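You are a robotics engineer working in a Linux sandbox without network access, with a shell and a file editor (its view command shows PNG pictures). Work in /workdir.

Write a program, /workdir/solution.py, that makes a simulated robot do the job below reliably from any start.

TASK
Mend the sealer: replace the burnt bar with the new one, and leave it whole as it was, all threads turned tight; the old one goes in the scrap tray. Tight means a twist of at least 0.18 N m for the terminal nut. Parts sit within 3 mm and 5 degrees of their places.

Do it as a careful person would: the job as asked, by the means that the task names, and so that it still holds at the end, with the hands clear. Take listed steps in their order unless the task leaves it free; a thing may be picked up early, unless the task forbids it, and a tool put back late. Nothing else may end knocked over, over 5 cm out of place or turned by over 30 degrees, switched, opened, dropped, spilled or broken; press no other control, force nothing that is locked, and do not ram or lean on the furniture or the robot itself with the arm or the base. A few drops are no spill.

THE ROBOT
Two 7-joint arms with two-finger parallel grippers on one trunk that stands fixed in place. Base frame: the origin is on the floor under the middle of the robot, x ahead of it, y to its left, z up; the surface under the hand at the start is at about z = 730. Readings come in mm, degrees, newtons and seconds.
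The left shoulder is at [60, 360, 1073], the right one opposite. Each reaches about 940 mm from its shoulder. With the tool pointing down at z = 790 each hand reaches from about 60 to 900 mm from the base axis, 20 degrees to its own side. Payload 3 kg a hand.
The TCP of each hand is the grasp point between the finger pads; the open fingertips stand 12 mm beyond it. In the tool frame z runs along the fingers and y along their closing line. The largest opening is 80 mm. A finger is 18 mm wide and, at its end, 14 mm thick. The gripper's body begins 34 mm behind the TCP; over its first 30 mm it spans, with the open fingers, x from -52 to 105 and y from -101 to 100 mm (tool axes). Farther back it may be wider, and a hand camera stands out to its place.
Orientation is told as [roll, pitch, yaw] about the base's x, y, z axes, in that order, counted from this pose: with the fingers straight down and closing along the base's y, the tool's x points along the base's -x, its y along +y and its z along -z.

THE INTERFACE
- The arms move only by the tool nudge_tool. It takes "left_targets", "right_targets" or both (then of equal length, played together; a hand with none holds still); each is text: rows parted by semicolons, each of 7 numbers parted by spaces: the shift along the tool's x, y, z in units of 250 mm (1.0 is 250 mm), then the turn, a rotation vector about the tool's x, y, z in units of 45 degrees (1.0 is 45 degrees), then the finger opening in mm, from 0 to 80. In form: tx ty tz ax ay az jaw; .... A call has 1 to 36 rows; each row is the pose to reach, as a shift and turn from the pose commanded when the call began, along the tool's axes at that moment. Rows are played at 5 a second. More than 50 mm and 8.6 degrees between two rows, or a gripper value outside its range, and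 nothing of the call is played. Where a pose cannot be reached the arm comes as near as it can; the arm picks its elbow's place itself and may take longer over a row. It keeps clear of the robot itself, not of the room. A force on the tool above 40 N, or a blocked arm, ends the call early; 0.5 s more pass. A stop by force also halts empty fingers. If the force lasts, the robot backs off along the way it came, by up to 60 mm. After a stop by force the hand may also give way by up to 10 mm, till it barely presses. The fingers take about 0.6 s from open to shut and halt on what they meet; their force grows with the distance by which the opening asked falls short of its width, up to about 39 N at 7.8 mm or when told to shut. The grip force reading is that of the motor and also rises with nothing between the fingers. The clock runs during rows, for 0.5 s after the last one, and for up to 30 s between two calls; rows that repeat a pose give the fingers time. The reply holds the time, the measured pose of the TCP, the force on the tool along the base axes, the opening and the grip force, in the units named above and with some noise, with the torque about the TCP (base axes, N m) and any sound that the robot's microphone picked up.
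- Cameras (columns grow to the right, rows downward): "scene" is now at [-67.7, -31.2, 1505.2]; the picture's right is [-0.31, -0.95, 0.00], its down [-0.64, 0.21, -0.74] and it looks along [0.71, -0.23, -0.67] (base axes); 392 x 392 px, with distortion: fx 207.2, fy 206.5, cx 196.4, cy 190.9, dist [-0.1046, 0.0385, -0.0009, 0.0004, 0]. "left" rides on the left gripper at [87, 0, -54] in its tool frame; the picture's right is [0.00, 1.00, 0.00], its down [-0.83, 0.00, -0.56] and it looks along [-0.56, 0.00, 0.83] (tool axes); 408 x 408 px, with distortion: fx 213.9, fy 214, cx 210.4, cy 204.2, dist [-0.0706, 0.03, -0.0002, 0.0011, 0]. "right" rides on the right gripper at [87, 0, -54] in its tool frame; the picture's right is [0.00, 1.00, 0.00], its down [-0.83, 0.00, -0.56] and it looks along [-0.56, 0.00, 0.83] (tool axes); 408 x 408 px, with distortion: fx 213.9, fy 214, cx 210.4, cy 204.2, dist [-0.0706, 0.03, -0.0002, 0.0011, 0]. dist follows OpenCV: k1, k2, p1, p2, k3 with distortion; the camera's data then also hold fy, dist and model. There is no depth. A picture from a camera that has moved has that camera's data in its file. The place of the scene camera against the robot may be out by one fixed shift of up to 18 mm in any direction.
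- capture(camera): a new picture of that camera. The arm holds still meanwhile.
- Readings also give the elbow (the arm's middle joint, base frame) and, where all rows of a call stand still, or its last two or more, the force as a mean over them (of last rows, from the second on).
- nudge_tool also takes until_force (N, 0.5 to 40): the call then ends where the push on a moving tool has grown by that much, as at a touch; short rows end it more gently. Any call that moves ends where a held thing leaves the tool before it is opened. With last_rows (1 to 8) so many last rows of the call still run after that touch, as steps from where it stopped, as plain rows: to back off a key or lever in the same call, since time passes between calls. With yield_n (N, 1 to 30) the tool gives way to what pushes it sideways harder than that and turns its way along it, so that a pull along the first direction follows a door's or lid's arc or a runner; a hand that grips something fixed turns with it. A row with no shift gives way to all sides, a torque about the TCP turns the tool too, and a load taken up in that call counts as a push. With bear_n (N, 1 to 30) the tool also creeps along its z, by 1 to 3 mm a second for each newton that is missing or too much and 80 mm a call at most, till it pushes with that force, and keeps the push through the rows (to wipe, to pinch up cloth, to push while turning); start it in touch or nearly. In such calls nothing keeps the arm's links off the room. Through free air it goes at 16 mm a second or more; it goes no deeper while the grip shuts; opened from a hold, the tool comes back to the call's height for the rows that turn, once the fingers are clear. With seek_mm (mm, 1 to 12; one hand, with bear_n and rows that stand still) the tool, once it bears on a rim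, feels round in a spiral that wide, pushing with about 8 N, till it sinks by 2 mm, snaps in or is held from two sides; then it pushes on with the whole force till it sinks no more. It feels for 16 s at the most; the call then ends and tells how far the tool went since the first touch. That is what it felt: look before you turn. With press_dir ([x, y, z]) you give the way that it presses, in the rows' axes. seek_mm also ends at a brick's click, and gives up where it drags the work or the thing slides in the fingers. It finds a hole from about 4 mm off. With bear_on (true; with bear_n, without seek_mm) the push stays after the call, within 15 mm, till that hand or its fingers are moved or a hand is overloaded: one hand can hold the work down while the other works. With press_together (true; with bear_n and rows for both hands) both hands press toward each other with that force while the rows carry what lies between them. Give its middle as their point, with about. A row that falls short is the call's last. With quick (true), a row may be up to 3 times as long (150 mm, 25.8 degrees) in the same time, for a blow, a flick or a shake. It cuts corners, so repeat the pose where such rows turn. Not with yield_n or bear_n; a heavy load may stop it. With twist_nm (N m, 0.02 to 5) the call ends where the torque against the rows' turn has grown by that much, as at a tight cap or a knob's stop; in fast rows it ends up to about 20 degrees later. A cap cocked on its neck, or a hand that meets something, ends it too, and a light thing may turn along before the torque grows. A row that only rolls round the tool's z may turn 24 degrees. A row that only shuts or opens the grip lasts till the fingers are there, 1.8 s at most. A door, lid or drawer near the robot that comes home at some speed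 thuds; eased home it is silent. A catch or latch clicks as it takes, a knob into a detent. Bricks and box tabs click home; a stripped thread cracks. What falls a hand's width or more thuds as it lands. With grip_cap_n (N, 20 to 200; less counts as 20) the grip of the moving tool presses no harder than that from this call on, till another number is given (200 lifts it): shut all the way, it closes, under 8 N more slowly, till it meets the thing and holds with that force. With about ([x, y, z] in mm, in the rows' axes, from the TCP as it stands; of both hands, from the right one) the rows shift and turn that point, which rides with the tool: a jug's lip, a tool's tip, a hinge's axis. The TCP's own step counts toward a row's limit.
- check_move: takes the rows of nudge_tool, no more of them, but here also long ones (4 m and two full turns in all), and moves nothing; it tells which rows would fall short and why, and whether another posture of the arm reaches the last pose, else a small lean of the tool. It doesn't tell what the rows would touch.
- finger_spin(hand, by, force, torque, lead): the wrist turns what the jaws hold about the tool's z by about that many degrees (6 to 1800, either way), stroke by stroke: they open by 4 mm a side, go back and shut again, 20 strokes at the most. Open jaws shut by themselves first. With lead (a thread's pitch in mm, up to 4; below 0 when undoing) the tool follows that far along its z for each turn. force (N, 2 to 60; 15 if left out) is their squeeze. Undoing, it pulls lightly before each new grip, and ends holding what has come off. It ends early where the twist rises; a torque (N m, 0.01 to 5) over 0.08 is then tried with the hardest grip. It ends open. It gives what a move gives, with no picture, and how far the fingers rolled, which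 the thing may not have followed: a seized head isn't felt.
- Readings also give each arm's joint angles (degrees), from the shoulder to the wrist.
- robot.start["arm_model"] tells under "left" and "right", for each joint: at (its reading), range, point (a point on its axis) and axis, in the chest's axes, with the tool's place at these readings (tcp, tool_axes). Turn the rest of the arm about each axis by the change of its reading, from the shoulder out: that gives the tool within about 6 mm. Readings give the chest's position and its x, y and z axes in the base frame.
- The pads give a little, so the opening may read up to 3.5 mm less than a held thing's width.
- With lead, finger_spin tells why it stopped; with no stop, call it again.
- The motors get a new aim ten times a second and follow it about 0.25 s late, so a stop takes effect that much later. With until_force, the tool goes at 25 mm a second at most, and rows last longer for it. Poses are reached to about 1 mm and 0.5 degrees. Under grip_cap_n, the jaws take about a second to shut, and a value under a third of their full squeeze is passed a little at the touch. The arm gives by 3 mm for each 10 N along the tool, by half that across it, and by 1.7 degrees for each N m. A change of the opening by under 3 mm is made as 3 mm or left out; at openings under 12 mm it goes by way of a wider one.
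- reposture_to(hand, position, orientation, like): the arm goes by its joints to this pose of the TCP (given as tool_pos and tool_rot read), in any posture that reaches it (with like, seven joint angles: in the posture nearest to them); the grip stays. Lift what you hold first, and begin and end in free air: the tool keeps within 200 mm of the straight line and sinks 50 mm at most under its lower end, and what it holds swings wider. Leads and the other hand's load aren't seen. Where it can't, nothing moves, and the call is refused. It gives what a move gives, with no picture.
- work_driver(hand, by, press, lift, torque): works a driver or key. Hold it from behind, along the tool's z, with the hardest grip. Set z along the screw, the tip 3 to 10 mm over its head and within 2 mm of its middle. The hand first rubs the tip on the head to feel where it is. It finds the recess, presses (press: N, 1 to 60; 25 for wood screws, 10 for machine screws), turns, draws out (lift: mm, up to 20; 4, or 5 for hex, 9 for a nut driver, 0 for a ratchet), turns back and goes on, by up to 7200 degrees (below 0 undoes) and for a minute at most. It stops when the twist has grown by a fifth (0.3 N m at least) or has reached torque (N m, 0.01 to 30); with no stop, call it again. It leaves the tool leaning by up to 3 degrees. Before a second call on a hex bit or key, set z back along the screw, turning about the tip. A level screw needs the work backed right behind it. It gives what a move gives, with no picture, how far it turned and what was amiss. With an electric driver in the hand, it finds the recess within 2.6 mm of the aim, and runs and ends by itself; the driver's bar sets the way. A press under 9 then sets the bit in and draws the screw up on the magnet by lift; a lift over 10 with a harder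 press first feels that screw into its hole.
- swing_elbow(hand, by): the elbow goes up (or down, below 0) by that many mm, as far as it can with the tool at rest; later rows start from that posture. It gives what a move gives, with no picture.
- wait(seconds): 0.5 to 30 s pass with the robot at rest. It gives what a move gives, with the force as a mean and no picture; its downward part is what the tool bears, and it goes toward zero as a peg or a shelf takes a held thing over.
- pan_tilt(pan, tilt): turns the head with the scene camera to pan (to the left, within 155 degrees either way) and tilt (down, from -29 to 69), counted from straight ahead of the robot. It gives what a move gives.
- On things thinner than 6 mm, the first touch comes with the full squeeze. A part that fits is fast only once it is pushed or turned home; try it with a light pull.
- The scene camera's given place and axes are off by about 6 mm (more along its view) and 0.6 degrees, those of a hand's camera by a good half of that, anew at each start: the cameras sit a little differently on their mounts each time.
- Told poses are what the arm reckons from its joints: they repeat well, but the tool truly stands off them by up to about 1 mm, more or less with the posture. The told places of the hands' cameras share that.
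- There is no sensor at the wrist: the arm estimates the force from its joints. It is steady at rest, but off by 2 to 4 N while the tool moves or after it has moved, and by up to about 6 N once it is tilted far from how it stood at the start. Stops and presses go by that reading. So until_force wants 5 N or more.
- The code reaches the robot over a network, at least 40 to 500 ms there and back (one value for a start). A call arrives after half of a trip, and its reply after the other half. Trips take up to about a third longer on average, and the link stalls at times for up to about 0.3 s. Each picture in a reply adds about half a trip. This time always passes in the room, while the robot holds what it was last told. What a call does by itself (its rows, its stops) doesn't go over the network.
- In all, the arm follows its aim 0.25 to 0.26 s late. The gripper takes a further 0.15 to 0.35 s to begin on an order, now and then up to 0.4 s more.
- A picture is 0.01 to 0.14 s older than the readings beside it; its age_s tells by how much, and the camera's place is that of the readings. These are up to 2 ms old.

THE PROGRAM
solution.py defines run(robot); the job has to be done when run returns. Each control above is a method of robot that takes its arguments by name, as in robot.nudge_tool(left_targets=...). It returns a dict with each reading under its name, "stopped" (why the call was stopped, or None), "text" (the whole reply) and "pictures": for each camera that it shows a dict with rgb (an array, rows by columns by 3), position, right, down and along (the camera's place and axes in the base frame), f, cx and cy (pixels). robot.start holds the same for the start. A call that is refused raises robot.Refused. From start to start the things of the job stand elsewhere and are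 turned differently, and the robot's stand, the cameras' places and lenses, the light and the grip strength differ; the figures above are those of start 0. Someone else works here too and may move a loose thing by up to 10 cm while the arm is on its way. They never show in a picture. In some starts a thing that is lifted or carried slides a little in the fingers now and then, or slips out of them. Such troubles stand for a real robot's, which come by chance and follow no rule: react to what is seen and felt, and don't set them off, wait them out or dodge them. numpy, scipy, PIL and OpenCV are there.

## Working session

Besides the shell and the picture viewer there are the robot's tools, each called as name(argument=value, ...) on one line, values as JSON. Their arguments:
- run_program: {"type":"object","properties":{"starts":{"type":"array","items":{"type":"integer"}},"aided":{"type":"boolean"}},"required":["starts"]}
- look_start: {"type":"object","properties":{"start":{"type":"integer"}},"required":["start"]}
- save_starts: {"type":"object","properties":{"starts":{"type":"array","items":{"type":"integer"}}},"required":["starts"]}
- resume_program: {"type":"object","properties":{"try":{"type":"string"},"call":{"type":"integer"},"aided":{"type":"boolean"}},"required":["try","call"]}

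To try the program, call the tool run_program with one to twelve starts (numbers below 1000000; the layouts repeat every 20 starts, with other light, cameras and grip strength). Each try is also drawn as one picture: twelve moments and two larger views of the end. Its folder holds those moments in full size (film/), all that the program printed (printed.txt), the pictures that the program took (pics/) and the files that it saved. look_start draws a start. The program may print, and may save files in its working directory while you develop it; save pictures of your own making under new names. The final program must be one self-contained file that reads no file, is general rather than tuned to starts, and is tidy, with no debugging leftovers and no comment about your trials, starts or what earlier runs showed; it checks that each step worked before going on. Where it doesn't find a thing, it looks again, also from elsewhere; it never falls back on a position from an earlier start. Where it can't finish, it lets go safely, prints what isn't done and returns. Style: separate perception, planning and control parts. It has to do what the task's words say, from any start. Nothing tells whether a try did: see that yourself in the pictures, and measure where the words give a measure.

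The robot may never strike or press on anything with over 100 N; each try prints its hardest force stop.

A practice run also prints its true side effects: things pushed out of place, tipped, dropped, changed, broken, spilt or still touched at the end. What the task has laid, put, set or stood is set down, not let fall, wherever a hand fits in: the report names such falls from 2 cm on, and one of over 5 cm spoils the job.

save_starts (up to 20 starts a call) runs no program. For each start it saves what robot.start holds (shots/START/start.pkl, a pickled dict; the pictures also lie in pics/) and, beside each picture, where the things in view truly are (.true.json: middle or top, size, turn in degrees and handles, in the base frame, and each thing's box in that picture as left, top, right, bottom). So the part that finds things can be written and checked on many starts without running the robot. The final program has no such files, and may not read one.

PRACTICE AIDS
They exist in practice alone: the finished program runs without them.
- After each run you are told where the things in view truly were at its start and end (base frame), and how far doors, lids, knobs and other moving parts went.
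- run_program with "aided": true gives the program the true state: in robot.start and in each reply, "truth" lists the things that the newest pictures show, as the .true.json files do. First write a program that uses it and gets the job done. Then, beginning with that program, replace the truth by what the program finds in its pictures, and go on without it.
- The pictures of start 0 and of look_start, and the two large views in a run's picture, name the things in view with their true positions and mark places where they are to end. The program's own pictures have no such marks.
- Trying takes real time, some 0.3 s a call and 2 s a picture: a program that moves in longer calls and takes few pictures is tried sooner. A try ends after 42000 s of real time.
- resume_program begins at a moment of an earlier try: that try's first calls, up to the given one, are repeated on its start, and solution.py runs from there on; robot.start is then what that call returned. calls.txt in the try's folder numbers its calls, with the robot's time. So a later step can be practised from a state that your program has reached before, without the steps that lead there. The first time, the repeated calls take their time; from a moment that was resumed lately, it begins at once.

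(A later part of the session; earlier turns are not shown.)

```bash
cd /workdir; cat src/a_head.py src/b_perc.py
```

```text
"""Mend the bag sealer: take off both terminal nuts, lay the burnt bar in the scrap tray,
set the new bar on the studs and screw the nuts tight again.

Lengths are in mm, angles in degrees, forces in N. The right arm works, the left one stands aside.
The file has four parts: perception, planning, control, and the job itself.
"""
import collections
import contextlib
import functools
import heapq
import itertools

import cv2
import numpy as np
from scipy import ndimage, optimize
from scipy.spatial.transform import Rotation

# Sizes of the parts. Heights on the sealer count from the table.
STUD_SPACING = 200.0
BODY_TOP, BED_TOP, STUD_TOP = 60.0, 64.0, 86.0
BED_LENGTH, BED_WIDTH = 240.0, 32.0
BAR_LENGTH, BAR_WIDTH, BAR_HEIGHT = 230.0, 24.0, 10.0
TAPE_LENGTH, TAPE_WIDTH = 170.0, 23.4
NUT_HEIGHT, NUT_WIDTH, RING_RADIUS = 15.0, 27.0, 8.85
RIM_HEIGHT, BOSS_WIDTH = 10.0, 19.0
NUT_TOP = BED_TOP + BAR_HEIGHT + NUT_HEIGHT
TRAY_LENGTH, TRAY_WIDTH, TRAY_RIM, TRAY_FLOOR, TRAY_WALL = 270.0, 75.0, 22.0, 4.0, 3.0
REST_LENGTH, REST_WIDTH, REST_HEIGHT = 156.0, 16.0, 12.0
PITCH, THREAD_LENGTH = 1.0, 5.6
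TABLE_ROUGHLY = 730.0

# The hand.
FINGERTIP = 12.0
NUT_OPENING, BAR_OPENING = 44.0, 40.0
SHOULDER = np.array([60.0, -360.0])

UP = np.array([0.0, 0.0, 1.0])
FINGERS_DOWN = np.diag([-1.0, 1.0, -1.0])
OLD_BAR, NEW_BAR, TRAY, NUTS = 'burnt bar', 'new bar', 'scrap tray', ('inner nut', 'outer nut')


class Setback(Exception):
    """A step went wrong in a way that a fresh look and another try may mend."""


class Slip(Setback):
    """A part has left the fingers, at about this frame."""

    def __init__(self, name, frame):
        super().__init__(f'the {name} slipped out of the fingers')
        self.name, self.frame = name, frame


class Failed(Exception):
    """The job cannot go on."""


def turn(vector):
    """Rotation matrix of a rotation vector in degrees."""
    return Rotation.from_rotvec(np.radians(vector)).as_matrix()


def turn_vector(matrix):
    return np.degrees(Rotation.from_matrix(matrix).as_rotvec())


def spin(yaw):
    return turn([0.0, 0.0, yaw])


def hand_axes(yaw, roll=0.0, pitch=0.0):
    """Tool axes with the fingers down, leant by roll and pitch and then turned by yaw."""
    return Rotation.from_euler('xyz', [roll, pitch, yaw], degrees=True).as_matrix() @ FINGERS_DOWN


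def heading(vector):
    return float(np.degrees(np.arctan2(vector[1], vector[0])))


def wrap(angle, period=360.0, about=0.0):
    """The equal angle that lies nearest to `about`."""
    return (angle - about + period / 2) % period - period / 2 + about


def unit(vector):
    return vector / np.linalg.norm(vector, axis=-1, keepdims=True)


def at_height(point, z):
    return np.array([point[0], point[1], z], float)


def apart(a, b):
    """Level distance of two points."""
    return float(np.hypot(a[0] - b[0], a[1] - b[1]))


class Pose:
    """A place and a set of axes (the columns of `axes`)."""

    def __init__(self, place, axes):
        self.place, self.axes = np.array(place, float), np.array(axes, float)

    def __matmul__(self, other):
        return Pose(self.to_outer(other.place), self.axes @ other.axes)

    def inverse(self):
        return Pose(-self.place @ self.axes, self.axes.T)

    def to_outer(self, points):
        return np.asarray(points, float) @ self.axes.T + self.place

    def to_inner(self, points):
        return (np.asarray(points, float) - self.place) @ self.axes

    def varied(self, change):
        """Shifted along and turned about its own axes by the six numbers of `change`."""
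        return self @ Pose(change[:3], turn(change[3:6]))

    def shifted(self, shift):
        return Pose(self.place + shift, self.axes)

    def raised(self, rise):
        return self.shifted(rise * UP)

    def backed(self, distance):
        return self.shifted(-distance * self.axes[:, 2])

    def turned(self, vector, about=(0.0, 0.0, 0.0)):
        """Turned about its own axes round one of its points."""
        return self @ Pose(about - turn(vector) @ about, turn(vector))

    @property
    def yaw(self):
        return heading(self.axes[:, 0])

    @property
    def tilt(self):
        return float(np.degrees(np.arccos(np.clip(self.axes[2, 2], -1, 1))))


NO_CHANGE = Pose(np.zeros(3), np.eye(3))


def circle(width, z=0.0, count=12):
    return np.array([spin(angle) @ (width / 2, 0, z) for angle in np.arange(count) * 360 / count])


NUT_RIM = np.vstack([circle(NUT_WIDTH + 0.6, z) for z in (0, -RIM_HEIGHT)])
NUT_BOSS = np.vstack([circle(BOSS_WIDTH, z) for z in (-RIM_HEIGHT, -NUT_HEIGHT)])
NUT_SHAPE = np.vstack([NUT_RIM, NUT_BOSS])


def top_face(bar):
    """The frame on whichever long face of a bar is up, and the width of that face."""
    turns = [bar.turned([angle, 0, 0], (0, 0, -BAR_HEIGHT / 2)) for angle in (0, 90, 180, 270)]
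    k = int(np.argmax([frame.axes[2, 2] for frame in turns]))
    return (turns[k].backed((BAR_HEIGHT - BAR_WIDTH) / 2), BAR_HEIGHT) if k % 2 else (turns[k], BAR_WIDTH)


def mean_pose(poses):
    return Pose(np.mean([pose.place for pose in poses], 0),
                Rotation.from_matrix([pose.axes for pose in poses]).mean().as_matrix())


# ============================================================================ perception

BLEED = 0.4


def white_balanced(rgb):
    """The picture as floats, scaled so that its commonest tint (the table's) is grey."""
    image = rgb.astype(np.float32)
    pixels = cv2.GaussianBlur(image, (0, 0), 1.5)[::4, ::4].reshape(-1, 3) + 4
    pixels = pixels[(pixels.min(1) > 20) & (pixels.max(1) < 250)]
    tints, grey = np.log(pixels / pixels[:, 1:2]), np.zeros(3)
    for spread in (0.5, 0.35, 0.25, 0.2):
        near = np.linalg.norm(tints - grey, axis=1) < spread
        if near.sum() > 50:
            grey = np.median(tints[near], axis=0)
    return image / np.exp(grey).astype(np.float32)


def camera_pose(picture):
    axes = np.array([picture['right'], picture['down'], picture['along']], float).T
    return Pose(picture['position'], Rotation.from_matrix(axes).as_matrix())


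def ramp(values, low, high):
    return np.clip((values - low) / (high - low), 0, 1)


def colour_maps(rgb):
    """Colour differences, whose steps mark edges, and each pixel's likeness (0 to 1) to the things."""
    colour = white_balanced(rgb)
    warm = colour[..., 0] - colour[..., 2]
    logs = np.log(cv2.GaussianBlur(colour, (0, 0), 0.8) + 4)
    red, yellow, blue = logs[..., 0] - logs[..., 1], logs[..., 1] - logs[..., 2], logs[..., 2] - logs[..., 0]
    light = logs.mean(2) - np.median(logs.mean(2))
    burnt = ramp(light, -0.4, -0.9) * ramp(red, 0.02, 0.14) * ramp(red, 0.65, 0.45)
    brass = ramp(yellow, 0.3, 0.8) * ramp(red, 0.8, 0.55)
    pale = 40 * np.minimum(logs[..., 0], logs[..., 1] + 0.2)
    sealer, tray = ramp(blue, 0.3, 0.7), ramp(red, 0.5, 0.9)
    dark, plain = np.median(logs.max(2)) - logs.max(2) + brass, 1.001 - np.maximum(sealer, tray)
    wood = ramp(red, 0.12, 0.22) * ramp(red, 0.6, 0.45) * ramp(yellow, 0.15, 0.3) * ramp(light, -0.8, -0.5)
    dull = 6 * np.clip(red, -0.06, 0.16) * ramp(red, 0.6, 0.4) * ramp(blue, 0.5, 0.2) * (1 - wood)
    beside = cv2.GaussianBlur(dark * plain, (0, 0), 8) / cv2.GaussianBlur(plain, (0, 0), 8)
    return {'warm': warm, 'tan': np.maximum(warm, 0), 'unblue': np.minimum(warm, 0), 'red': colour[..., 0],
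            'ruddy': colour[..., 0] - colour[..., 1], 'sooty': 60 * burnt, 'pale': 2 * pale, 'rusty': 30 * cv2.GaussianBlur(dull, (0, 0), 1),
            'dark': plain * dark + (1 - plain) * (beside - 0.2), 'clear': np.ones_like(light),
            'brass': brass, 'sealer': sealer, 'tray': tray, 'burnt': burnt, 'dull': dull, 'wood': wood * ramp(yellow - red, 0.2, 0.1),
            'tape': ramp(yellow, 0.15, 0.35) * ramp(yellow - red, 0.04, 0.14),
            'white': ramp(pale - cv2.medianBlur(pale.astype(np.uint8), 81), 4, 12)}


class View:
    """A picture, its colour maps, and the camera that took it."""

    def __init__(self, picture, correction=NO_CHANGE, tool=None, opening=80.0):
        self.told = camera_pose(picture)
        self.camera = self.told @ correction
        self.tool = tool
        self.focal = np.array([picture['f'], picture.get('fy', picture['f'])], float)
        self.centre = np.array([picture['cx'], picture['cy']], float)
        self.distortion = np.array(picture.get('dist', np.zeros(5)), float)
        self.maps = colour_maps(np.asarray(picture['rgb']))
        if tool is not None:
            gap = opening / 2
            for side in (-1, 1):
                self.hide(tool.to_outer([(x, side * y, z) for x in (-12, 12) for y, z in
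                                         ((gap, 14), (gap + 17, 14), (gap, -14), (gap + 5, -40), (gap + 45, -40))]))
            self.maps['clear'][int(self.project(tool.to_outer([[30.0, 0.0, -34.0]]))[0, 1]):] = 0

    def hide(self, points):
        """Take no notice of what a body round these points covers."""
        cv2.fillConvexPoly(self.maps['clear'], cv2.convexHull(self.project(points).astype(np.int32)), 0)

    def project(self, points, camera=None):
        local = (camera or self.camera).to_inner(points)
        x, y = np.moveaxis(np.clip(local[..., :2] / np.maximum(local[..., 2:], 1e-3), -2.5, 2.5), -1, 0)
        k1, k2, p1, p2, k3 = self.distortion
        r2 = x * x + y * y
        radial = 1 + r2 * (k1 + r2 * (k2 + r2 * k3))
        bent = np.stack([x * radial + 2 * p1 * x * y + p2 * (r2 + 2 * x * x),
                         y * radial + 2 * p2 * x * y + p1 * (r2 + 2 * y * y)], -1)
        return bent * self.focal + self.centre

    def pick(self, name, pixels):
        pixels = np.asarray(pixels, float)
        return ndimage.map_coordinates(self.maps[name], [pixels[..., 1], pixels[..., 0]], order=1)

    def shows(self, pixels):
        return self.pick('clear', pixels) > 0.99


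def mean_map(views, name, points):
    """A map's mean, over the views that show them, at points of the room. Zero where none does."""
    total, count = 0.0, 0
    for view in views:
        pixels = view.project(points)
        shown = view.shows(pixels)
        total, count = total + shown * view.pick(name, pixels), count + shown
    return total / np.maximum(count, 1)


class TopView:
    """One map of several views, as it falls on the level plane at height z."""

    def __init__(self, views, name, z, around, reach, cell):
        steps = np.arange(-reach, reach + cell / 2, cell)
        self.cell = cell
        self.points = np.stack(np.meshgrid(around[0] + steps, around[1] + steps, [z], indexing='ij'), -1)[:, :, 0]
        self.values = mean_map(views, name, self.points).astype(np.float32)

    def offsets(self, reach):
        steps = np.arange(-int(reach / self.cell), int(reach / self.cell) + 1) * self.cell
        return np.meshgrid(steps, steps, indexing='ij')

    def cover(self, eye, points, reach=27.0):
        """The stencil of a convex body that stands at the middle of the plane, as seen from the eye."""
        middle, half = self.points.mean((0, 1)), int(reach / self.cell)
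        flat = eye + (points - eye) * (middle[2] - eye[2]) / (points[:, 2:] - eye[2])
        corners = np.round(16 * ((flat - middle)[:, 1::-1] / self.cell + half)).astype(np.int32)
        return cv2.fillConvexPoly(np.zeros((2 * half + 1,) * 2, np.uint8), cv2.convexHull(corners), 1, shift=4) > 0

    def weighed(self, stencil):
        return cv2.filter2D(self.values, -1, stencil.astype(np.float32), borderType=cv2.BORDER_CONSTANT)

    def response(self, inside, outside):
        """Mean of the values under one stencil less their mean under another."""
        return self.weighed(inside / inside.sum() - outside / outside.sum())

    def peaks(self, score, spacing, least):
        """The cells of a score's peaks, highest first."""
        cells = np.argwhere((score == ndimage.maximum_filter(score, int(spacing / self.cell))) & (score > least))
        return sorted(map(tuple, cells), key=lambda cell: -score[cell])

    def boxes(self, length, width, yaws, margin, least, sign=1):
        """Scores and poses of the boxes that stand out from their surroundings, clearest first."""
        x, y = self.offsets(length / 2 + width / 2 + margin)
        scores = []
        for c, s in zip(np.cos(np.radians(yaws)), np.sin(np.radians(yaws))):
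            beyond = np.maximum(abs(x * c + y * s) - length / 2, abs(y * c - x * s) - width / 2)
            scores.append(sign * self.response(beyond <= 0, (beyond > 0) & (beyond < margin)))
        score, which = np.max(scores, 0), np.argmax(scores, 0)
        return [(score[cell], Pose(self.points[cell], spin(yaws[which[cell]]))) for cell in self.peaks(score, 50, least)]

    def best_box(self, *shape, least, sign=1):
        return next((pose for _, pose in self.boxes(*shape, least, sign)), None)

    def spots(self, radius, gap, least):
        """Scores and places of the discs that stand out from their surroundings, clearest first."""
        distance = np.hypot(*self.offsets(radius + gap + 5))
        score = self.response(distance < radius, (distance > radius + gap) & (distance < radius + gap + 5))
        return [(score[cell], self.points[cell]) for cell in self.peaks(score, 2.5 * radius, least)]


def ring_outline(eye):
    outward = circle(2, count=36)
    return outward * RING_RADIUS, outward


def box_outline(length, width, depth=0.0, corner=2.0):
    """The silhouette of a box whose top is centred on the origin, seen from `eye`."""
    def outline(eye):
        points, outward = [], []
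        for axis, half, span, count in ((0, length / 2, width, 12), (1, width / 2, length, 40)):
            for out in (np.eye(3)[axis], -np.eye(3)[axis]):
                run = np.linspace(corner - span / 2, span / 2 - corner, count)[:, None] * np.cross(UP, out)
                points.append(out * half + run - UP * depth * (eye @ out > half))
                outward.append(np.tile(out, (count, 1)))
        return np.vstack(points), np.vstack(outward)
    return outline


class Edges:
    """Where a colour map falls most steeply near each point of an outline."""

    def __init__(self, view, name, outline, pose, reach):
        points, outward = outline(pose.to_inner(view.camera.place))
        pixels = view.project(pose.to_outer(points))
        along = unit(view.project(pose.to_outer(points + 0.2 * np.cross(UP, outward))) - pixels + 1e-9)
        across = along[:, ::-1] * [1, -1]
        scale = ((view.project(pose.to_outer(points + 0.2 * outward)) - pixels) * across).sum(1)
        across *= np.sign(scale)[:, None]
        steps = np.arange(-reach - 2, reach + 2.1, 0.5)
        line = pixels[:, None] + steps[:, None] * across[:, None]
        shown = view.shows(line)
        profile = np.mean([view.pick(name, line + k * along[:, None]) for k in (-1, 0, 1)], 0)
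        fall = -ndimage.gaussian_filter1d(profile, 2.0, axis=1, order=1, mode='nearest')
        fall = np.where(ndimage.minimum_filter1d(shown, 7, axis=1), fall, -np.inf)[:, 3:-3]
        rows, peak = np.arange(len(points)), 1 + fall[:, 1:-1].argmax(1)
        before, here, after = (fall[rows, peak + k] for k in (-1, 0, 1))
        visible = shown[:, abs(steps) <= 4].all(1)
        found = visible & (here >= before) & (here >= after) & (here > 0.6) & np.isfinite(before + after)
        before, here, after = before[found], here[found], after[found]
        offset = steps[3:-3][peak[found]] + 0.25 * (before - after) / np.minimum(before - 2 * here + after, -1e-6)
        self.view, self.points, self.across = view, points[found], across[found]
        self.pixels = pixels[found] + offset[:, None] * self.across
        telling = outward[:, :2] ** 2 * abs(scale)[:, None]
        self.telling, self.expected = telling[found], telling[visible].sum(0)

    def misfit(self, pose, bleed=0.0, camera=None):
        """Pixels by which the outline at a pose, widened by the colours' bleed, misses the edges."""
        pixels = self.view.project(pose.to_outer(self.points), camera)
        return ((pixels - self.pixels) * self.across).sum(1) + bleed


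def fitting_shares(edges, misfits):
    """How much of an outline's ends, and how much of its sides, lies on its edges."""
    telling = np.vstack([each.telling for each in edges])
    return telling[abs(misfits) < 1.2].sum(0) / np.maximum(sum(each.expected for each in edges), 0.3)


def solve(misfit, slack, start=None, noise=0.4):
    """Robust least squares of pixel misfits. `slack` is how far each unknown may be from zero."""
    slack = np.asarray(slack, float)
    values = np.zeros(len(slack)) if start is None else start.copy()
    free = np.flatnonzero(slack)
    for tolerance in (4.0, 2.0, 1.0, 0.8, 0.8):
        base = misfit(values)
        slopes = np.stack([(misfit(values + 0.01 * np.eye(len(slack))[k]) - base) / 0.01 for k in free], 1)
        weights = 1 / (1 + (base / tolerance) ** 2) / noise ** 2
        normal = slopes.T * weights @ slopes + np.diag(slack[free] ** -2)
        values[free] -= np.linalg.solve(normal, slopes.T * weights @ base + values[free] / slack[free] ** 2)
    return values


def fit_outline(views, name, outline, guess, slack, reaches=(7, 4, 3)):
    """Move a pose till its outline lies on the pictures' edges. Gives it with the shares that fit."""
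    change = np.zeros(7)
    for reach in reaches:
        edges = [Edges(view, name, outline, guess.varied(change), reach) for view in views]

        def misfit(values):
            return np.concatenate([each.misfit(guess.varied(values), values[6]) for each in edges])
        change = solve(misfit, [*slack, BLEED], change)
    return guess.varied(change), fitting_shares(edges, misfit(change))
```

```bash
cd /workdir; cat src/c_find.py
```

```text
def find_rings(view, z, around, reach):
    """Centres of the nuts' brass rings that show on the plane at height z, clearest first."""
    return [place for _, place in TopView([view], 'brass', z, around, reach, 1.5).spots(RING_RADIUS, 2, 0.3)]


def fit_ring(view, centre, height_slack):
    pose, shares = fit_outline([view], 'warm', ring_outline, Pose(centre, np.eye(3)), [5, 5, height_slack, 0, 0, 0])
    return pose.place if shares.min() > 0.6 else None


def sight_ring(view, near, reach=45.0):
    """The edges of the brass ring that shows nearest to a point, or None."""
    for centre in sorted(find_rings(view, near[2], near, reach), key=lambda centre: apart(centre, near)):
        centre = fit_ring(view, centre, 6)
        if centre is not None:
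            return Edges(view, 'warm', ring_outline, Pose(centre, np.eye(3)), 3)
    return None


def locate_ring(views, near, reach=30.0):
    """The centre of a level ring that two or more views show near a point, or None."""
    edges = [each for each in (sight_ring(view, near, reach) for view in views) if each]

    def misfit(values):
        return np.concatenate([each.misfit(Pose(near + values[:3], np.eye(3)), values[3]) for each in edges])
    if len(edges) < 2:
        return None
    slack = [20, 20, 20, BLEED]
    values = solve(misfit, slack, solve(misfit, slack))
    return near + values[:3] if fitting_shares(edges, misfit(values)).min() > 0.6 else None


def find_dark_spots(views, z, around, reach):
    """Scores and places of the dark spots of a nut's size that the views show at height z."""
    disc = cv2.getStructuringElement(cv2.MORPH_ELLIPSE, (27, 27))
    total, count = 0.0, 0
    for view in views:
        top = TopView([view], 'dark', z, around, reach, 1.5)
        shown = view.shows(view.project(top.points))
        depth = cv2.morphologyEx(cv2.GaussianBlur(top.values, (0, 0), 1.5), cv2.MORPH_TOPHAT, disc)
        total, count = total + shown * np.minimum(depth, 0.6), count + shown
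    top.values = (total / np.maximum(count, 1.5)).astype(np.float32)
    return top.spots(10, 8, 0.12)


def guess_nuts(views, table, around, reach):
    """Scores and frames for where a brass ring or a dark spot hints at a nut, on the table or on a thing."""
    guesses = []
    for floor in table + np.array([0, 17, 68]):
        rings = TopView(views, 'brass', floor + NUT_HEIGHT, around, reach, 1.5).spots(RING_RADIUS, 2, 0.25)
        darks = find_dark_spots(views, floor + RIM_HEIGHT, around, reach)
        guesses += [(score, Pose(at_height(place, floor + NUT_HEIGHT), np.eye(3))) for score, place in rings + darks]
    return guesses


def nut_attitudes(floor):
    """Frames of a nut that rests on a point: on either face, leaning on its boss, or on its rim."""
    for yaw, tilt in [(0, 0), (0, 180), *itertools.product(range(0, 360, 10), (51, 90))]:
        frame = Pose(floor, spin(yaw) @ turn([0, tilt, 0])).backed(-NUT_HEIGHT / 2)
        yield frame.raised(floor[2] - frame.to_outer(NUT_SHAPE)[:, 2].min())


def match_nut(views, floor, reach):
    """Score and frame of the nut that best explains close views of the level ground round a point."""
    tops = [[TopView([view], name, floor[2] + 10, floor, reach + 27, 0.75) for name in ('dark', 'brass')] for view in views]
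    best = (-np.inf, None)
    for frame in nut_attitudes(floor):
        score = 0.0
        for view, (dark, brass) in zip(views, tops):
            eye = view.camera.place
            body = dark.cover(eye, frame.to_outer(NUT_RIM)) | dark.cover(eye, frame.to_outer(NUT_BOSS))
            ring = dark.cover(eye, frame.to_outer(circle(2 * RING_RADIUS))) & (frame.to_inner(eye)[2] > 15)
            inner, outer = (ndimage.distance_transform_edt(side) * dark.cell for side in (body, ~body))
            score += dark.response(body & (inner < 4), ~body & (outer < 3))
            score += (brass.weighed(2.0 * ring - body) - 0.4 * ring.sum()) / body.sum()
        score = np.where(np.hypot(*dark.offsets(reach + 27)) < reach, score, -np.inf) / len(views)
        peak = np.unravel_index(np.argmax(score), score.shape)
        if score[peak] > best[0]:
            best = (float(score[peak]), frame.shifted(at_height(dark.points[peak] - floor, 0)))
    return best


def see_nut(views, floor):
    """The frame of the nut that close views show near a point of a floor, or None."""
    centre = locate_ring(views, floor + NUT_HEIGHT * UP)
    if centre is not None:
        return Pose(centre, np.eye(3))
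    score, frame = match_nut(views, floor, 24)
    log('match', score, frame.place, frame.axes[:, 2])  #dbg
    return frame if score > 0.17 else None


def calibrate(sightings, centres):
    """Adjust the hand camera's mount and the nuts' centres together, so that all sightings agree.

    A sighting is the number of a nut and the edges of its ring in one picture. Gives the correction
    of the mount, the centres, and the share of the edges that fit.
    """
    def moved(values, k):
        return centres[k] + [values[7 + 2 * k], values[8 + 2 * k], 0]

    def misfit(values):
        return np.concatenate([edges.misfit(Pose(moved(values, k), np.eye(3)), values[6], edges.view.told.varied(values))
                               for k, edges in sightings])
    slack = [5, 5, 8, 0.5, 0.5, 0.5, BLEED] + [20] * 2 * len(centres)
    values = solve(misfit, slack, solve(misfit, slack))
    return NO_CHANGE.varied(values), [moved(values, k) for k in range(len(centres))], np.mean(abs(misfit(values)) < 1)


def sealer_between(inner, outer):
    """The sealer's frame: on the middle of its bed, x from the hinge toward the free end."""
    return Pose((inner + outer) / 2 - (NUT_TOP - BED_TOP) * UP, spin(heading(outer - inner)))


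def find_blue(view, table, around, reach):
    """Middle of the biggest blue thing of a sealer's size, or None."""
    top = TopView([view], 'sealer', table + BODY_TOP / 2, around, reach, 4.0)
    pose = top.best_box(330, 100, range(0, 180, 15), 30, least=0.2)
    return pose and pose.place


def find_sealer_by_nuts(view, table, around):
    """The sealer's frame from two rings at the studs' spacing that have its blue body under them."""
    flanks = [(x, y, -4) for x in range(-100, 101, 20) for y in (-30, 30)]
    hinge = [(x, y, -4) for x in (-145, -160, -175) for y in (-30, 30)]
    best = (0.8, None)
    for inner, outer in itertools.permutations(find_rings(view, table + NUT_TOP, around, 320), 2):
        if abs(apart(inner, outer) - STUD_SPACING) < 14:
            frame = sealer_between(inner, outer)
            score = sum(np.mean(mean_map([view], 'sealer', frame.to_outer(points)) > 0.5) for points in (flanks, hinge))
            best = max(best, (score, frame), key=lambda pair: pair[0])
    return best[1]


def fit_bed(views, guess):
    """The sealer's frame from the outline of its grey bed, first by colour and then by brightness, or None."""
    outline, slack = box_outline(BED_LENGTH, BED_WIDTH, BED_TOP - BODY_TOP), [4, 4, 0, 0, 0, 2]
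    rough, coloured = fit_outline(views, 'unblue', outline, guess, slack, (12, 6))
    frame, shares = fit_outline(views, 'red', outline, rough, slack, (3, 3))
    log('bed', (frame.place - guess.place)[:2], frame.yaw - guess.yaw, frame.place, coloured, shares)  #dbg
    return frame if shares.min() > 0.5 and coloured.min() > 0.2 else None


def find_sealer_by_bed(views, last):
    """The sealer's rough frame from the grey bed on its blue body, looked for round its last frame."""
    top = TopView(views, 'sealer', last.place[2], last.place, 280, 2.0)
    return top.best_box(BED_LENGTH, BED_WIDTH, last.yaw + np.arange(-30, 31, 2), 14, least=0.35, sign=-1)


def fit_tray(views, guess):
    """The scrap tray's frame, on the middle of its rim, or None if it isn't near the guess."""
    pose, shares = fit_outline(views, 'ruddy', box_outline(TRAY_LENGTH, TRAY_WIDTH, TRAY_RIM, corner=10), guess,
                               [10, 10, 0, 0, 0, 4], (10, 5, 3))
    log('tray', pose.place, pose.yaw, shares)  #dbg
    return pose if shares.min() > 0.4 else None


def find_tray(views, table, around, reach):
    top = TopView(views, 'tray', table + TRAY_RIM / 2, around, reach, 3.0)
    guess = top.best_box(TRAY_LENGTH, TRAY_WIDTH + 8, range(0, 180, 4), 15, least=0.3)
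    return guess and fit_tray(views, guess.raised(TRAY_RIM / 2))


def find_rest(views, last):
    """The frame on top of the wooden bar rest, looked for round its last frame, or None."""
    top = TopView(views, 'wood', last.place[2], last.place, 200, 2.0)
    return top.best_box(REST_LENGTH, REST_WIDTH, last.yaw + np.arange(-45, 46, 3), 12, least=0.4)


# A face of a bar: the map that shows it, the map in which its edges are sharpest, its size, and how far
# down the bar's flanks look the same.
Face = collections.namedtuple('Face', 'likeness edges length width depth', defaults=[0.0])
TAPED = {OLD_BAR: Face('burnt', 'sooty', TAPE_LENGTH, TAPE_WIDTH), NEW_BAR: Face('tape', 'tan', TAPE_LENGTH, TAPE_WIDTH)}
BARE = {OLD_BAR: [Face('dull', 'rusty', BAR_LENGTH, *size) for size in itertools.permutations((BAR_WIDTH, BAR_HEIGHT))],
        NEW_BAR: [Face('white', 'pale', BAR_LENGTH, width) for width in (BAR_WIDTH, BAR_HEIGHT)]}


def fit_face(views, face, guess, slack, reaches):
    """The frame on the middle of a bar's face, and the shares of its outline that fit."""
    return fit_outline(views, face.edges, box_outline(face.length, face.width, face.depth), guess, slack, reaches)


def guess_faces(views, face, heights, around, reach, least):
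    """Scores and frames for where a level face may be at one of the heights, the likeliest first."""
    tops = (TopView(views, face.likeness, z, around, reach, 2.5) for z in heights)
    return sorted((guess for top in tops for guess in top.boxes(face.length, face.width, range(0, 180, 3), 10, least)),
                  key=lambda guess: -guess[0])


def guess_bare_bars(views, name, table, around, reach):
    """Scores and frames for the upper face of a bar that shows its metal, flat or on edge."""
    return guess_faces(views, BARE[name][0]._replace(width=20), table + np.array([12, 24, 74]), around, reach, 0.15)


def find_taped_bar(views, name, table, around, reach):
    """The frame of a bar that lies or leans with its tape up, or None."""
    guesses = guess_faces(views, TAPED[name], table + np.array([12, 26, 48, 72, 92]), around, reach, 0.35)
    fits = [fit_face(views, TAPED[name], guess, [10, 10, 15, 1, 12, 5], (10, 7, 4, 3)) for _, guess in guesses[:3]]
    frame, shares = max(fits, key=lambda fit: fit[1].min(), default=(None, np.zeros(2)))
    log('bar', name, np.array([g[0] for g in guesses[:3]]), frame and (frame.place, frame.yaw, frame.tilt), shares)  #dbg
    return frame if shares.min() > 0.5 and frame.place[2] > table + 4 else None


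def standing_out(views, face, frame):
    """By how much more the views look like a face at its frame than just beside it."""
    def likeness(*offsets):
        return np.mean(mean_map(facing, face.likeness, frame.to_outer([(x, y, 0) for x in range(-80, 81, 8) for y in offsets])))
    facing, beside = [view for view in views if frame.to_inner(view.camera.place)[2] > 0], face.width / 2 + 7
    return likeness(-face.width / 4, 0, face.width / 4) - likeness(-beside, beside)


def fit_bar(views, name, guess, table):
    """A bar's frame from close views along it, given the rough frame of the face that is up, or None."""
    slack, reaches, taped = [6, 6, 8, 3, 5, 3], (16, 8, 4, 3), TAPED[name]
    frame, shares = fit_face(views, taped, guess, slack, reaches)
    log('taped', frame.place, frame.yaw, frame.axes[:, 2], shares, standing_out(views, taped, frame))  #dbg
    if shares[1] > 0.6 and shares[0] > 0.3 and standing_out(views, taped, frame) > 0.5:
        return frame
    for bare in BARE[name]:
        depth = BAR_WIDTH + BAR_HEIGHT - bare.width
        frame, shares = fit_face(views, bare, guess.raised(max(table + depth - guess.place[2], 0)), slack, reaches)
        log('bare', bare.width, frame.place, frame.yaw, frame.axes[:, 2], shares, standing_out(views, bare, frame), standing_out(views, taped, frame))  #dbg
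        if shares[1] > 0.5 and shares[0] > 0.3 and standing_out(views, bare, frame) > 0.2 and frame.place[2] > table + depth - 5:
            if bare.width == BAR_WIDTH:
                return frame if name == OLD_BAR else frame.turned([180, 0, 0], (0, 0, -depth / 2))
            sides = [frame.backed(depth / 2).turned([roll, 0, 0]).backed(-BAR_HEIGHT / 2) for roll in (90, -90)]
            return max(sides, key=lambda side: standing_out(views, taped, side))
    return None


def see_bar(views, name, guess, table):
    """The frame of the bar that close views show at or near a guess for its upper face, or None."""
    def guesses():
        yield guess
        yield find_taped_bar(views, name, table, guess.place, 160)
        yield from (face for _, face in guess_bare_bars(views, name, table, guess.place, 160)[:2])
    return next(filter(None, (fit_bar(views, name, face, table) for face in guesses() if face)), None)
```

```bash
cd /workdir; cat src/d_plan.py
```

```text
# ============================================================================ planning

def yaw_range(place):
    """The yaws that the right wrist can take over a place."""
    bearing = heading(place[:2] - SHOULDER)
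    return bearing - 113, bearing + 195


def hand_at(place, yaw, roll=0.0, pitch=0.0):
    return Pose(place, hand_axes(yaw, roll, pitch))


def hand_angles(tool):
    """Yaw, roll and pitch of a tool pose, the yaw counted the way the wrist winds."""
    roll, pitch, yaw = Rotation.from_matrix(tool.axes @ FINGERS_DOWN).as_euler('xyz', degrees=True)
    return np.array([wrap(yaw, about=np.mean(yaw_range(tool.place))), roll, pitch])


def wrist_allows(tool):
    lowest, highest = yaw_range(tool.place)
    return lowest < hand_angles(tool)[0] < highest


def line(start, goal, step, angle_step):
    """Evenly spaced tool poses from just after `start` to `goal`."""
    first, last = hand_angles(start), hand_angles(goal)
    count = int(np.ceil(max(np.linalg.norm(goal.place - start.place) / step,
                            np.linalg.norm(last - first) / angle_step, 1) - 1e-6))
    return [hand_at(start.place + t * (goal.place - start.place), *(first + t * (last - first)))
            for t in np.linspace(0, 1, count + 1)[1:]]


def box_surface(low, high, spacing):
    steps = [np.linspace(a, b, int(np.ceil((b - a) / spacing)) + 1) for a, b in zip(low, high)]
    grid = np.stack(np.meshgrid(*steps, indexing='ij'), -1).reshape(-1, 3)
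    return grid[(np.isclose(grid, low) | np.isclose(grid, high)).any(1)]


HAND_BODY = np.vstack([box_surface(*part) for part in (
    ((-20, -102, -60), (20, 102, -34), 8), ((-32, -104, -150), (32, 104, -60), 16), ((-54, -18, -84), (-20, 18, -44), 9),
    ((74, -18, -84), (92, 18, -46), 9), ((32, -18, -105), (108, 18, -57), 12), ((-62, -62, -330), (62, 62, -105), 22))])
BAR_SHAPE = box_surface((-BAR_LENGTH / 2, -BAR_WIDTH / 2, -BAR_HEIGHT), (BAR_LENGTH / 2, BAR_WIDTH / 2, 0), 8)
SHAPES = {OLD_BAR: BAR_SHAPE, NEW_BAR: BAR_SHAPE, NUTS[0]: NUT_SHAPE, NUTS[1]: NUT_SHAPE}


@functools.lru_cache
def finger_points(opening):
    pad = box_surface((-9, opening / 2, -12), (9, opening / 2 + 14, FINGERTIP), 6)
    link = box_surface((-11, opening / 2 + 4, -34), (11, opening / 2 + 24, -20), 8)
    finger = np.vstack([pad, link])
    return np.vstack([finger, finger * [1, -1, 1]])


def hand_points(opening):
    return np.vstack([HAND_BODY, finger_points(opening)])


DRAG_OPENINGS = {OLD_BAR: 70.0, NEW_BAR: 70.0, NUTS[0]: 0.0, NUTS[1]: 0.0}
Grip = collections.namedtuple('Grip', 'tool width opening')
NUT_PITCHES, BAR_ROLLS = range(-30, 49, 6), range(-28, 29, 4)


def bar_grips(bar):
    """Grips on a loose bar, the most upright and central first."""
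    face, width = top_face(bar)
    choices = itertools.product(BAR_ROLLS[1:-1], range(-105, 106, 15), (1.0, 3.5, 6.0), (0, 180), (16, 7))
    for roll, offset, height, yaw, slack in sorted(
            choices, key=lambda c: abs(c[0]) + 0.3 * abs(c[1]) + 1.4 * c[2] + 0.05 * c[3] - 0.6 * c[4]):
        yield Grip(face @ hand_at([offset, 0, height], yaw, roll), width, width + slack)


def nut_grips(nut, facing):
    """Grips on a loose nut, first the plainest of those from which leaning the hand turns it most upright."""
    def cost(choice):
        yaw, pitch, rise, slack = choice
        upright = max((hand_axes(0, 0, lean) @ hand_axes(yaw, 0, pitch).T @ axis)[2] for lean in NUT_PITCHES)
        return 0.02 * abs(wrap(yaw - facing)) + 0.1 * abs(pitch) + 0.6 * rise - 0.4 * slack - 60 * upright
    axis, rim = nut.axes[:, 2], nut.to_outer([0, 0, -RIM_HEIGHT / 2])
    floor = nut.to_outer(NUT_SHAPE)[:, 2].min()
    on_side = abs(axis[2]) < 0.7
    yaws = heading(axis) + np.arange(0, 360, 90) if on_side else facing + np.arange(0, 360, 15)
    for yaw, pitch, rise, slack in sorted(itertools.product(yaws, NUT_PITCHES[:11], (0, 3, 5), (17, 7)), key=cost):
        axes = hand_axes(yaw, 0, pitch)
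        width = NUT_HEIGHT if abs(axes[:, 1] @ axis) > 0.7 else NUT_WIDTH
        height = max(rim[2] + 4, floor + 2 - (finger_points(width) @ axes[2]).min())
        yield Grip(Pose(at_height(rim, height + rise), axes), width, width + slack)


def plain_grips(name, frame):
    """A few upright grips with room to spare: where one of them fits, a part is easy to take."""
    if name in NUTS:
        top = at_height(middle_of(name, frame), frame.to_outer(NUT_SHAPE)[:, 2].min() + NUT_HEIGHT)
        return [Grip(hand_at(top, yaw), NUT_WIDTH, NUT_OPENING + 10) for yaw in (0, 45, 90, 135)]
    face, width = top_face(frame)
    return [Grip(hand_at(face.to_outer([offset, 0, 2]), face.yaw), width, width + 22) for offset in (-60, -20, 20, 60)]


def presses(name, frame):
    """Upright poses with the fingertips on top of a part, the most central first."""
    if name in NUTS:
        top = at_height(middle_of(name, frame), frame.to_outer(NUT_SHAPE)[:, 2].max())
        tops = [Pose(top, spin(yaw)) for yaw in range(-90, 90, 30)]
    else:
        tops = [top_face(frame)[0].varied([along, 0, 0, 0, 0, 0]) for along in (0, 45, -45)]
    return [hand_at(top.to_outer([0, aside, 0]) + FINGERTIP * UP, top.yaw + yaw)
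            for aside in (0, 6, -6, 12, -12) for top in tops for yaw in (-90, 90)]


def held_squarely(name, in_hand):
    """Whether a part sits between the fingers well enough to be put in its place."""
    lean = Pose(in_hand.place, FINGERS_DOWN @ in_hand.axes).tilt
    return lean < 5 if name in NUTS else lean < 14 and abs(in_hand.place[0]) < 35


def middle_of(name, frame):
    return frame.to_outer(SHAPES[name]).mean(0)


def box(frame, low, high):
    low, high = np.array(low, float), np.array(high, float)
    return frame @ Pose((low + high) / 2, np.eye(3)), (high - low) / 2


def distances(boxes, points):
    """Each point's distance (columns) from each box (rows); below zero inside it."""
    beyond = np.array([abs(frame.to_inner(points)) - half for frame, half in boxes])
    return np.linalg.norm(np.maximum(beyond, 0), axis=-1) + np.minimum(beyond.max(-1), 0)


class Bench:
    """What is known of the things on the table, and the room that they leave."""

    def __init__(self):
        self.table = TABLE_ROUGHLY
        self.sealer = self.tray = self.rest = None
        self.mounted = {OLD_BAR, *NUTS}
        self.loose = {}

    def stud(self, k, height=NUT_TOP):
        """A point on the axis of the inner (0) or outer (1) stud, so high over the table."""
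        return self.sealer.to_outer([(k - 0.5) * STUD_SPACING, 0, height - BED_TOP])

    @property
    def front(self):
        """The level direction from the sealer toward the robot."""
        side = self.sealer.axes[:, 1]
        return -side * np.sign(side @ self.sealer.place)

    @property
    def middle(self):
        return self.sealer.place + 150 * self.front

    def aligned(self, frame):
        """The frame of a long thing, turned end for end if need be, so that it points the sealer's way."""
        return frame if frame.axes[:, 0] @ self.sealer.axes[:, 0] > 0 else frame.turned([0, 0, 180])

    def in_tray(self, name):
        """Whether a loose part lies on the tray's floor."""
        if name not in self.loose:
            return False
        x, y, z = self.tray.to_inner(self.loose[name].to_outer(SHAPES[name])).T
        return abs(x).max() < TRAY_LENGTH / 2 + 2 and abs(y).max() < TRAY_WIDTH / 2 + 2 and z.mean() < -4

    def note(self, name, frame):
        """Note a closely seen part: as mounted if it sits on its studs, else as loose."""
        if name in NUTS:
            stud = self.stud(NUTS.index(name), STUD_TOP)
            mounted = frame.tilt < 5 and apart(frame.place, stud) < 4 and frame.place[2] < stud[2] + NUT_HEIGHT - 3
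        else:
            frame = self.aligned(frame)
            ends = (self.sealer.inverse() @ frame).to_outer([(x, 0, 0) for x in (-STUD_SPACING / 2, STUD_SPACING / 2)])
            mounted = frame.tilt < 10 and abs(abs(ends) - [STUD_SPACING / 2, 0, BAR_HEIGHT]).max() < 3
            log('lies', name, frame.place, frame.yaw, frame.axes[:, 2], ends.ravel(), mounted)  #dbg
        self.loose[name] = frame
        if mounted:
            self.mounted.add(name)
            del self.loose[name]

    def note_fall(self, name, frame):
        """Expect a part that has slipped to lie right under where it was."""
        self.loose.pop(name, None)
        solids, shape = self.solids(), frame.to_outer(SHAPES[name])
        drop = next((drop for drop in range(0, 400, 2) if distances(solids, shape - drop * UP).min() < 1), 0)
        self.loose[name] = frame.raised(-drop)

    def lies_low(self, name):
        """Whether a loose part lies on the table itself, or a bar on something no higher than its rest."""
        top = self.loose[name].to_outer(SHAPES[name])[:, 2].max() - self.table
        return top < (NUT_HEIGHT + 3 if name in NUTS else REST_HEIGHT + BAR_HEIGHT + 6)

    def _sealer_boxes(self):
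        """The sealer with what is mounted on it, its raised press arm, its leaflet, and the next workplace."""
        frame, bar = self.sealer, BAR_HEIGHT * bool(self.mounted & {OLD_BAR, NEW_BAR})
        press_arm = frame @ Pose([-175, 0, 40], turn([0, -10, 0]))
        leaflet = Pose(at_height(frame.place - 50 * self.front, self.table), spin(heading(-self.front)) @ turn([0, 36, 0]))
        boxes = [box(frame, (-202, -42, -BED_TOP), (130, 42, -4)), box(frame, (-110, -49, -50), (-70, 49, -18)),
                 box(frame, (-120, -16, -4), (120, 16, 0)), box(frame, (-115, -12, 0), (115, 12, bar)),
                 box(frame, (-202, -24, -4), (-154, 24, 52)), box(press_arm, (-25, -20, 0), (20, 20, 270)),
                 box(leaflet, (0, -380, 0), (40, 600, 330)), box(frame, (275, -250, -BED_TOP), (900, 250, 40))]
        for nut, x in zip(NUTS, (-STUD_SPACING / 2, STUD_SPACING / 2)):
            radius, top = (14, NUT_TOP + THREAD_LENGTH) if nut in self.mounted else (3, STUD_TOP)
            boxes.append(box(frame, (x - radius, -radius, 0), (x + radius, radius, top - BED_TOP)))
        return boxes

    def boxes(self, without=None):
        """All things on the table as boxes, but for one loose part."""
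        boxes = self._sealer_boxes() if self.sealer else []
        if self.tray:
            x, y, z, wall = TRAY_LENGTH / 2, TRAY_WIDTH / 2, -TRAY_RIM, TRAY_WALL
            boxes += [box(self.tray, low, high) for low, high in (
                ((-x, -y, z), (x, y, z + TRAY_FLOOR)), ((-x, -y, z), (wall - x, y, 0)), ((x - wall, -y, z), (x, y, 0)),
                ((-x, -y, z), (x, wall - y, 0)), ((-x, y - wall, z), (x, y, 0)))]
        if self.rest:
            boxes += [box(self.rest, (-80, -8, -REST_HEIGHT), (80, 8, 0))]
            boxes += [box(self.rest, (x - 10, -23, -REST_HEIGHT), (x + 10, 23, 0)) for x in (-70, 70)]
        return boxes + [box(frame, SHAPES[name].min(0), SHAPES[name].max(0))
                        for name, frame in self.loose.items() if name != without]

    def solids(self, without=None):
        return self.boxes(without) + [box(Pose(self.table * UP, np.eye(3)), (250, -2000, -50), (2000, 2000, 0))]

    def room(self, tools, points, without=None):
        """The least distance that points fixed to the tool keep from all things at these poses."""
        solids = self.solids(without)
        return min(distances(solids, tool.to_outer(points)).min() for tool in tools)

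    def in_work_area(self, place):
        return abs(self.sealer.to_inner(place)[0]) < 275 and (place - self.sealer.place) @ self.front > -70 and place[0] > 280

    def could_lie(self, name, frame):
        """Whether a part could lie about there: in the work area, borne by something, and not where another is."""
        shape, middle = frame.to_outer(SHAPES[name]), middle_of(name, frame)
        others = [middle_of(other, pose) for other, pose in self.loose.items() if other != name]
        others += [self.stud(k) for k in (0, 1) if NUTS[k] in self.mounted and name in NUTS]
        half = 0 if name in NUTS else 0.4 * BAR_LENGTH
        floors = [self.floor(middle + along * frame.axes[:, 0], name)[2] for along in (-half, 0, half)]
        return (self.in_work_area(middle) and min(floors) - 13 < shape[:, 2].min() < max(floors) + 16
                and all(apart(other, middle) > 20 for other in others))

    def floor(self, place, without=None):
        """The point of the table, or of a low thing on it, that lies under a place."""
        column = at_height(place, self.table) + np.arange(-1, NUT_TOP + 10)[:, None] * UP
        inside = distances(self.solids(without), column).min(0) < 0.01
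        return column[inside][-1] if inside.any() else column[0]

    def stand(self, place, yaw):
        """The lowest pose over a place in which the open hand has room, or None."""
        tools = (hand_at(place + rise * UP, yaw) for rise in range(0, 121, 10))
        return next((tool for tool in tools if wrist_allows(tool) and self.room([tool], hand_points(80)) > 14), None)

    def route(self, start, goal, points, margin):
        """Corner poses of the shortest way over and round all things, or None.

        A thing that is nearer than the margin at an end of the way may be as near close to that end.
        """
        solids = self.solids()
        gaps = [distances(solids, end.to_outer(points)).min(1) - 0.5 for end in (start, goal)]
        low, back = max(start.place[2], goal.place[2]), self.front if self.sealer else -np.eye(3)[0]
        ways = [[goal]]
        for rise, out, late in itertools.product((0, 8, 20, 40, 70, 110, 160), (0, 50, 110, 190), (0, 1)):
            first, last = (Pose(at_height(end.place, low + rise), end.axes) for end in (start, goal))
            corner = Pose((last if late else first).place + out * back, (first if late else last).axes)
            ways.append([first, last, goal] if not out else
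                        [first, first.shifted(out * back), corner, last.shifted(out * back), last, goal])

        def length(way):
            return sum(np.linalg.norm(b.place - a.place) for a, b in zip([start] + way, way))

        def free(pose):
            need = np.minimum(*(gap + 0.12 * apart(pose.place, end.place) for gap, end in zip(gaps, (start, goal))))
            return (distances(solids, pose.to_outer(points)).min(1) >= np.minimum(need, margin)).all()
        for way in sorted(ways, key=length):
            if all(free(pose) for a, b in zip([start] + way, way) for pose in line(a, b, 8, 6)):
                return way
        return None

    def _near(self, solids, place):
        return [solid for solid in solids if distances([solid], place[None]).min() < 330]

    def grips(self, name, frame, grips=None):
        """The grips that the hand has room for on a part that lies at a frame, best first."""
        solids = self._near(self.solids(name), frame.place)
        for grip in grips or (nut_grips(frame, heading(-self.front)) if name in NUTS else bar_grips(frame)):
            if wrist_allows(grip.tool) and all(distances(solids, grip.tool.backed(distance).to_outer(points)).min() > margin
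                                               for points, margin in ((finger_points(grip.opening), 1.2), (HAND_BODY, 4))
                                               for distance in (0, 12, 30)):
                yield grip

    def way_out(self, name):
        """The moves by which a hemmed-in part can slide over the table till a plain grip has room. May be empty."""
        def move(cell):
            turned = spin(2 * cell[2])
            return Pose(middle - turned @ middle + self.sealer.axes @ (10 * cell[0], 4 * cell[1], 0), turned)
        frame = self.loose[name]
        boxes, shape, middle = self.boxes(name), frame.to_outer(SHAPES[name]), middle_of(name, frame)
        least = np.minimum(distances(boxes, shape).min(1), 0) - 1
        plain = plain_grips(name, frame)
        steps = [(1, 0, 0), (-1, 0, 0), (0, 1, 0), (0, -1, 0)] + ([] if name in NUTS else [(0, 0, 1), (0, 0, -1)])
        queue, known = [(0.0, [(0, 0, 0)])], {(0, 0, 0)}
        while queue and len(known) < 6000:
            cost, path = heapq.heappop(queue)
            here = move(path[-1])
            if any(self.grips(name, here @ frame, [grip._replace(tool=here @ grip.tool) for grip in plain])):
                return [move(cell) for cell in path[1:]]
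            for cell in {tuple(np.add(path[-1], step)) for step in steps} - known:
                known.add(cell)
                gaps = distances(boxes, move(cell).to_outer(shape)).min(1)
                if (gaps > least).all() and self.in_work_area(move(cell).to_outer(middle)):
                    heapq.heappush(queue, (cost + 1 + abs(cell[2]) / 10 + 4 / (1 + max(gaps.min(), 0)), path + [cell]))
        return []

    def drags(self, name):
        """Poses with the fingertips on a hemmed-in part, each with as much of its way out as the hand can follow."""
        def has_room(tool):
            return wrist_allows(tool) and distances(solids, tool.to_outer(points)).min() > 2.5
        frame, moves, solids, points = self.loose[name], self.way_out(name), self.solids(name), hand_points(DRAG_OPENINGS[name])
        drags = [(tool, list(itertools.takewhile(lambda move: has_room(move @ tool), moves)))
                 for tool in presses(name, frame) if has_room(tool) and has_room(tool.raised(25))]
        return sorted((drag for drag in drags if drag[1]), key=lambda drag: -len(drag[1]))

    def parkings(self, name, in_hand, opening, near):
        """Hand poses that set a held part on the open table, as nearly upright as the hand can lean, best first."""
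        def lowest(lean, points):
            return (points @ hand_axes(0, *lean)[2]).min()

        def merit(lean):
            up = (hand_axes(0, *lean) @ in_hand.axes)[2, 2]
            return (up if name in NUTS else max(up, -up - 0.3)) - 0.001 * np.hypot(*lean)
        shape, boxes = in_hand.to_outer(SHAPES[name]), self.boxes()
        tips = np.vstack([shape, finger_points(opening)])
        leans = [(0, pitch) for pitch in NUT_PITCHES] if name in NUTS else [(roll, 0) for roll in BAR_ROLLS]
        lean = max((lean for lean in leans if lowest(lean, HAND_BODY) > lowest(lean, tips) + 4), key=merit, default=(0, 0))
        axes = hand_axes(heading(-self.front) if name in NUTS and abs(lean[1]) < 10 else self.sealer.yaw, *lean)
        spots = [self.sealer.place + along * self.sealer.axes[:, 0] + out * self.front
                 for along in range(-200, 201, 20) for out in range(170, 371, 20)]
        spots = sorted((spot for spot in spots if spot[0] > 310), key=lambda spot: apart(spot, near))
        for (least, most), spot in itertools.product(((45, np.inf), (28, 45), (14, 28)), spots):
            tool = Pose(at_height(spot - axes @ shape.mean(0), self.table - lowest(lean, tips)), axes)
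            if least < distances(boxes, tool.to_outer(shape)).min() <= most and distances(boxes, tool.to_outer(HAND_BODY)).min() > 9:
                yield tool

    def tray_release(self, in_hand):
        """The most upright hand pose that lays the held bar on the tray's floor and has room, or None."""
        choices = itertools.product((0, -4, 4, -8, 8, -12, 12, -16, 16, -20, 20, -25, 25), (0, -10, 10), (0, -4, 4))
        for roll, along, across in sorted(choices, key=lambda c: abs(c[0]) + 0.4 * abs(c[1]) + abs(c[2])):
            bar = self.tray @ Pose([along, across, 0], turn([roll, 0, 0]))
            tool = bar @ in_hand.inverse()
            lowest = min(bar.to_outer(BAR_SHAPE)[:, 2].min(), tool.to_outer(finger_points(BAR_WIDTH))[:, 2].min())
            tool = tool.raised(self.table + TRAY_FLOOR - lowest)
            way = [tool.raised(rise) for rise in (4, 15, 40)]
            if self.room(way, HAND_BODY) > 7 and self.room(way, finger_points(BAR_WIDTH)) > 3:
                return tool
        return None

    def stroke_range(self, k):
        """The yaws between which the hand can swing over a stud: the press arm hems in the inner one."""
        facing = heading(-self.front)
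        if k == 1:
            return facing - 60, facing + 60
        lowest, highest = yaw_range(self.stud(k))
        toward_hinge = wrap(self.sealer.yaw + 180, about=facing)
        return max(lowest, toward_hinge - 22), min(highest, toward_hinge + 38)

    def nut_yaw(self, k):
        """The hand's yaw for lifting a nut off a stud and for setting it on."""
        yaws = self.stroke_range(k)
        return np.mean(yaws) if k == 1 else yaws[1]
```

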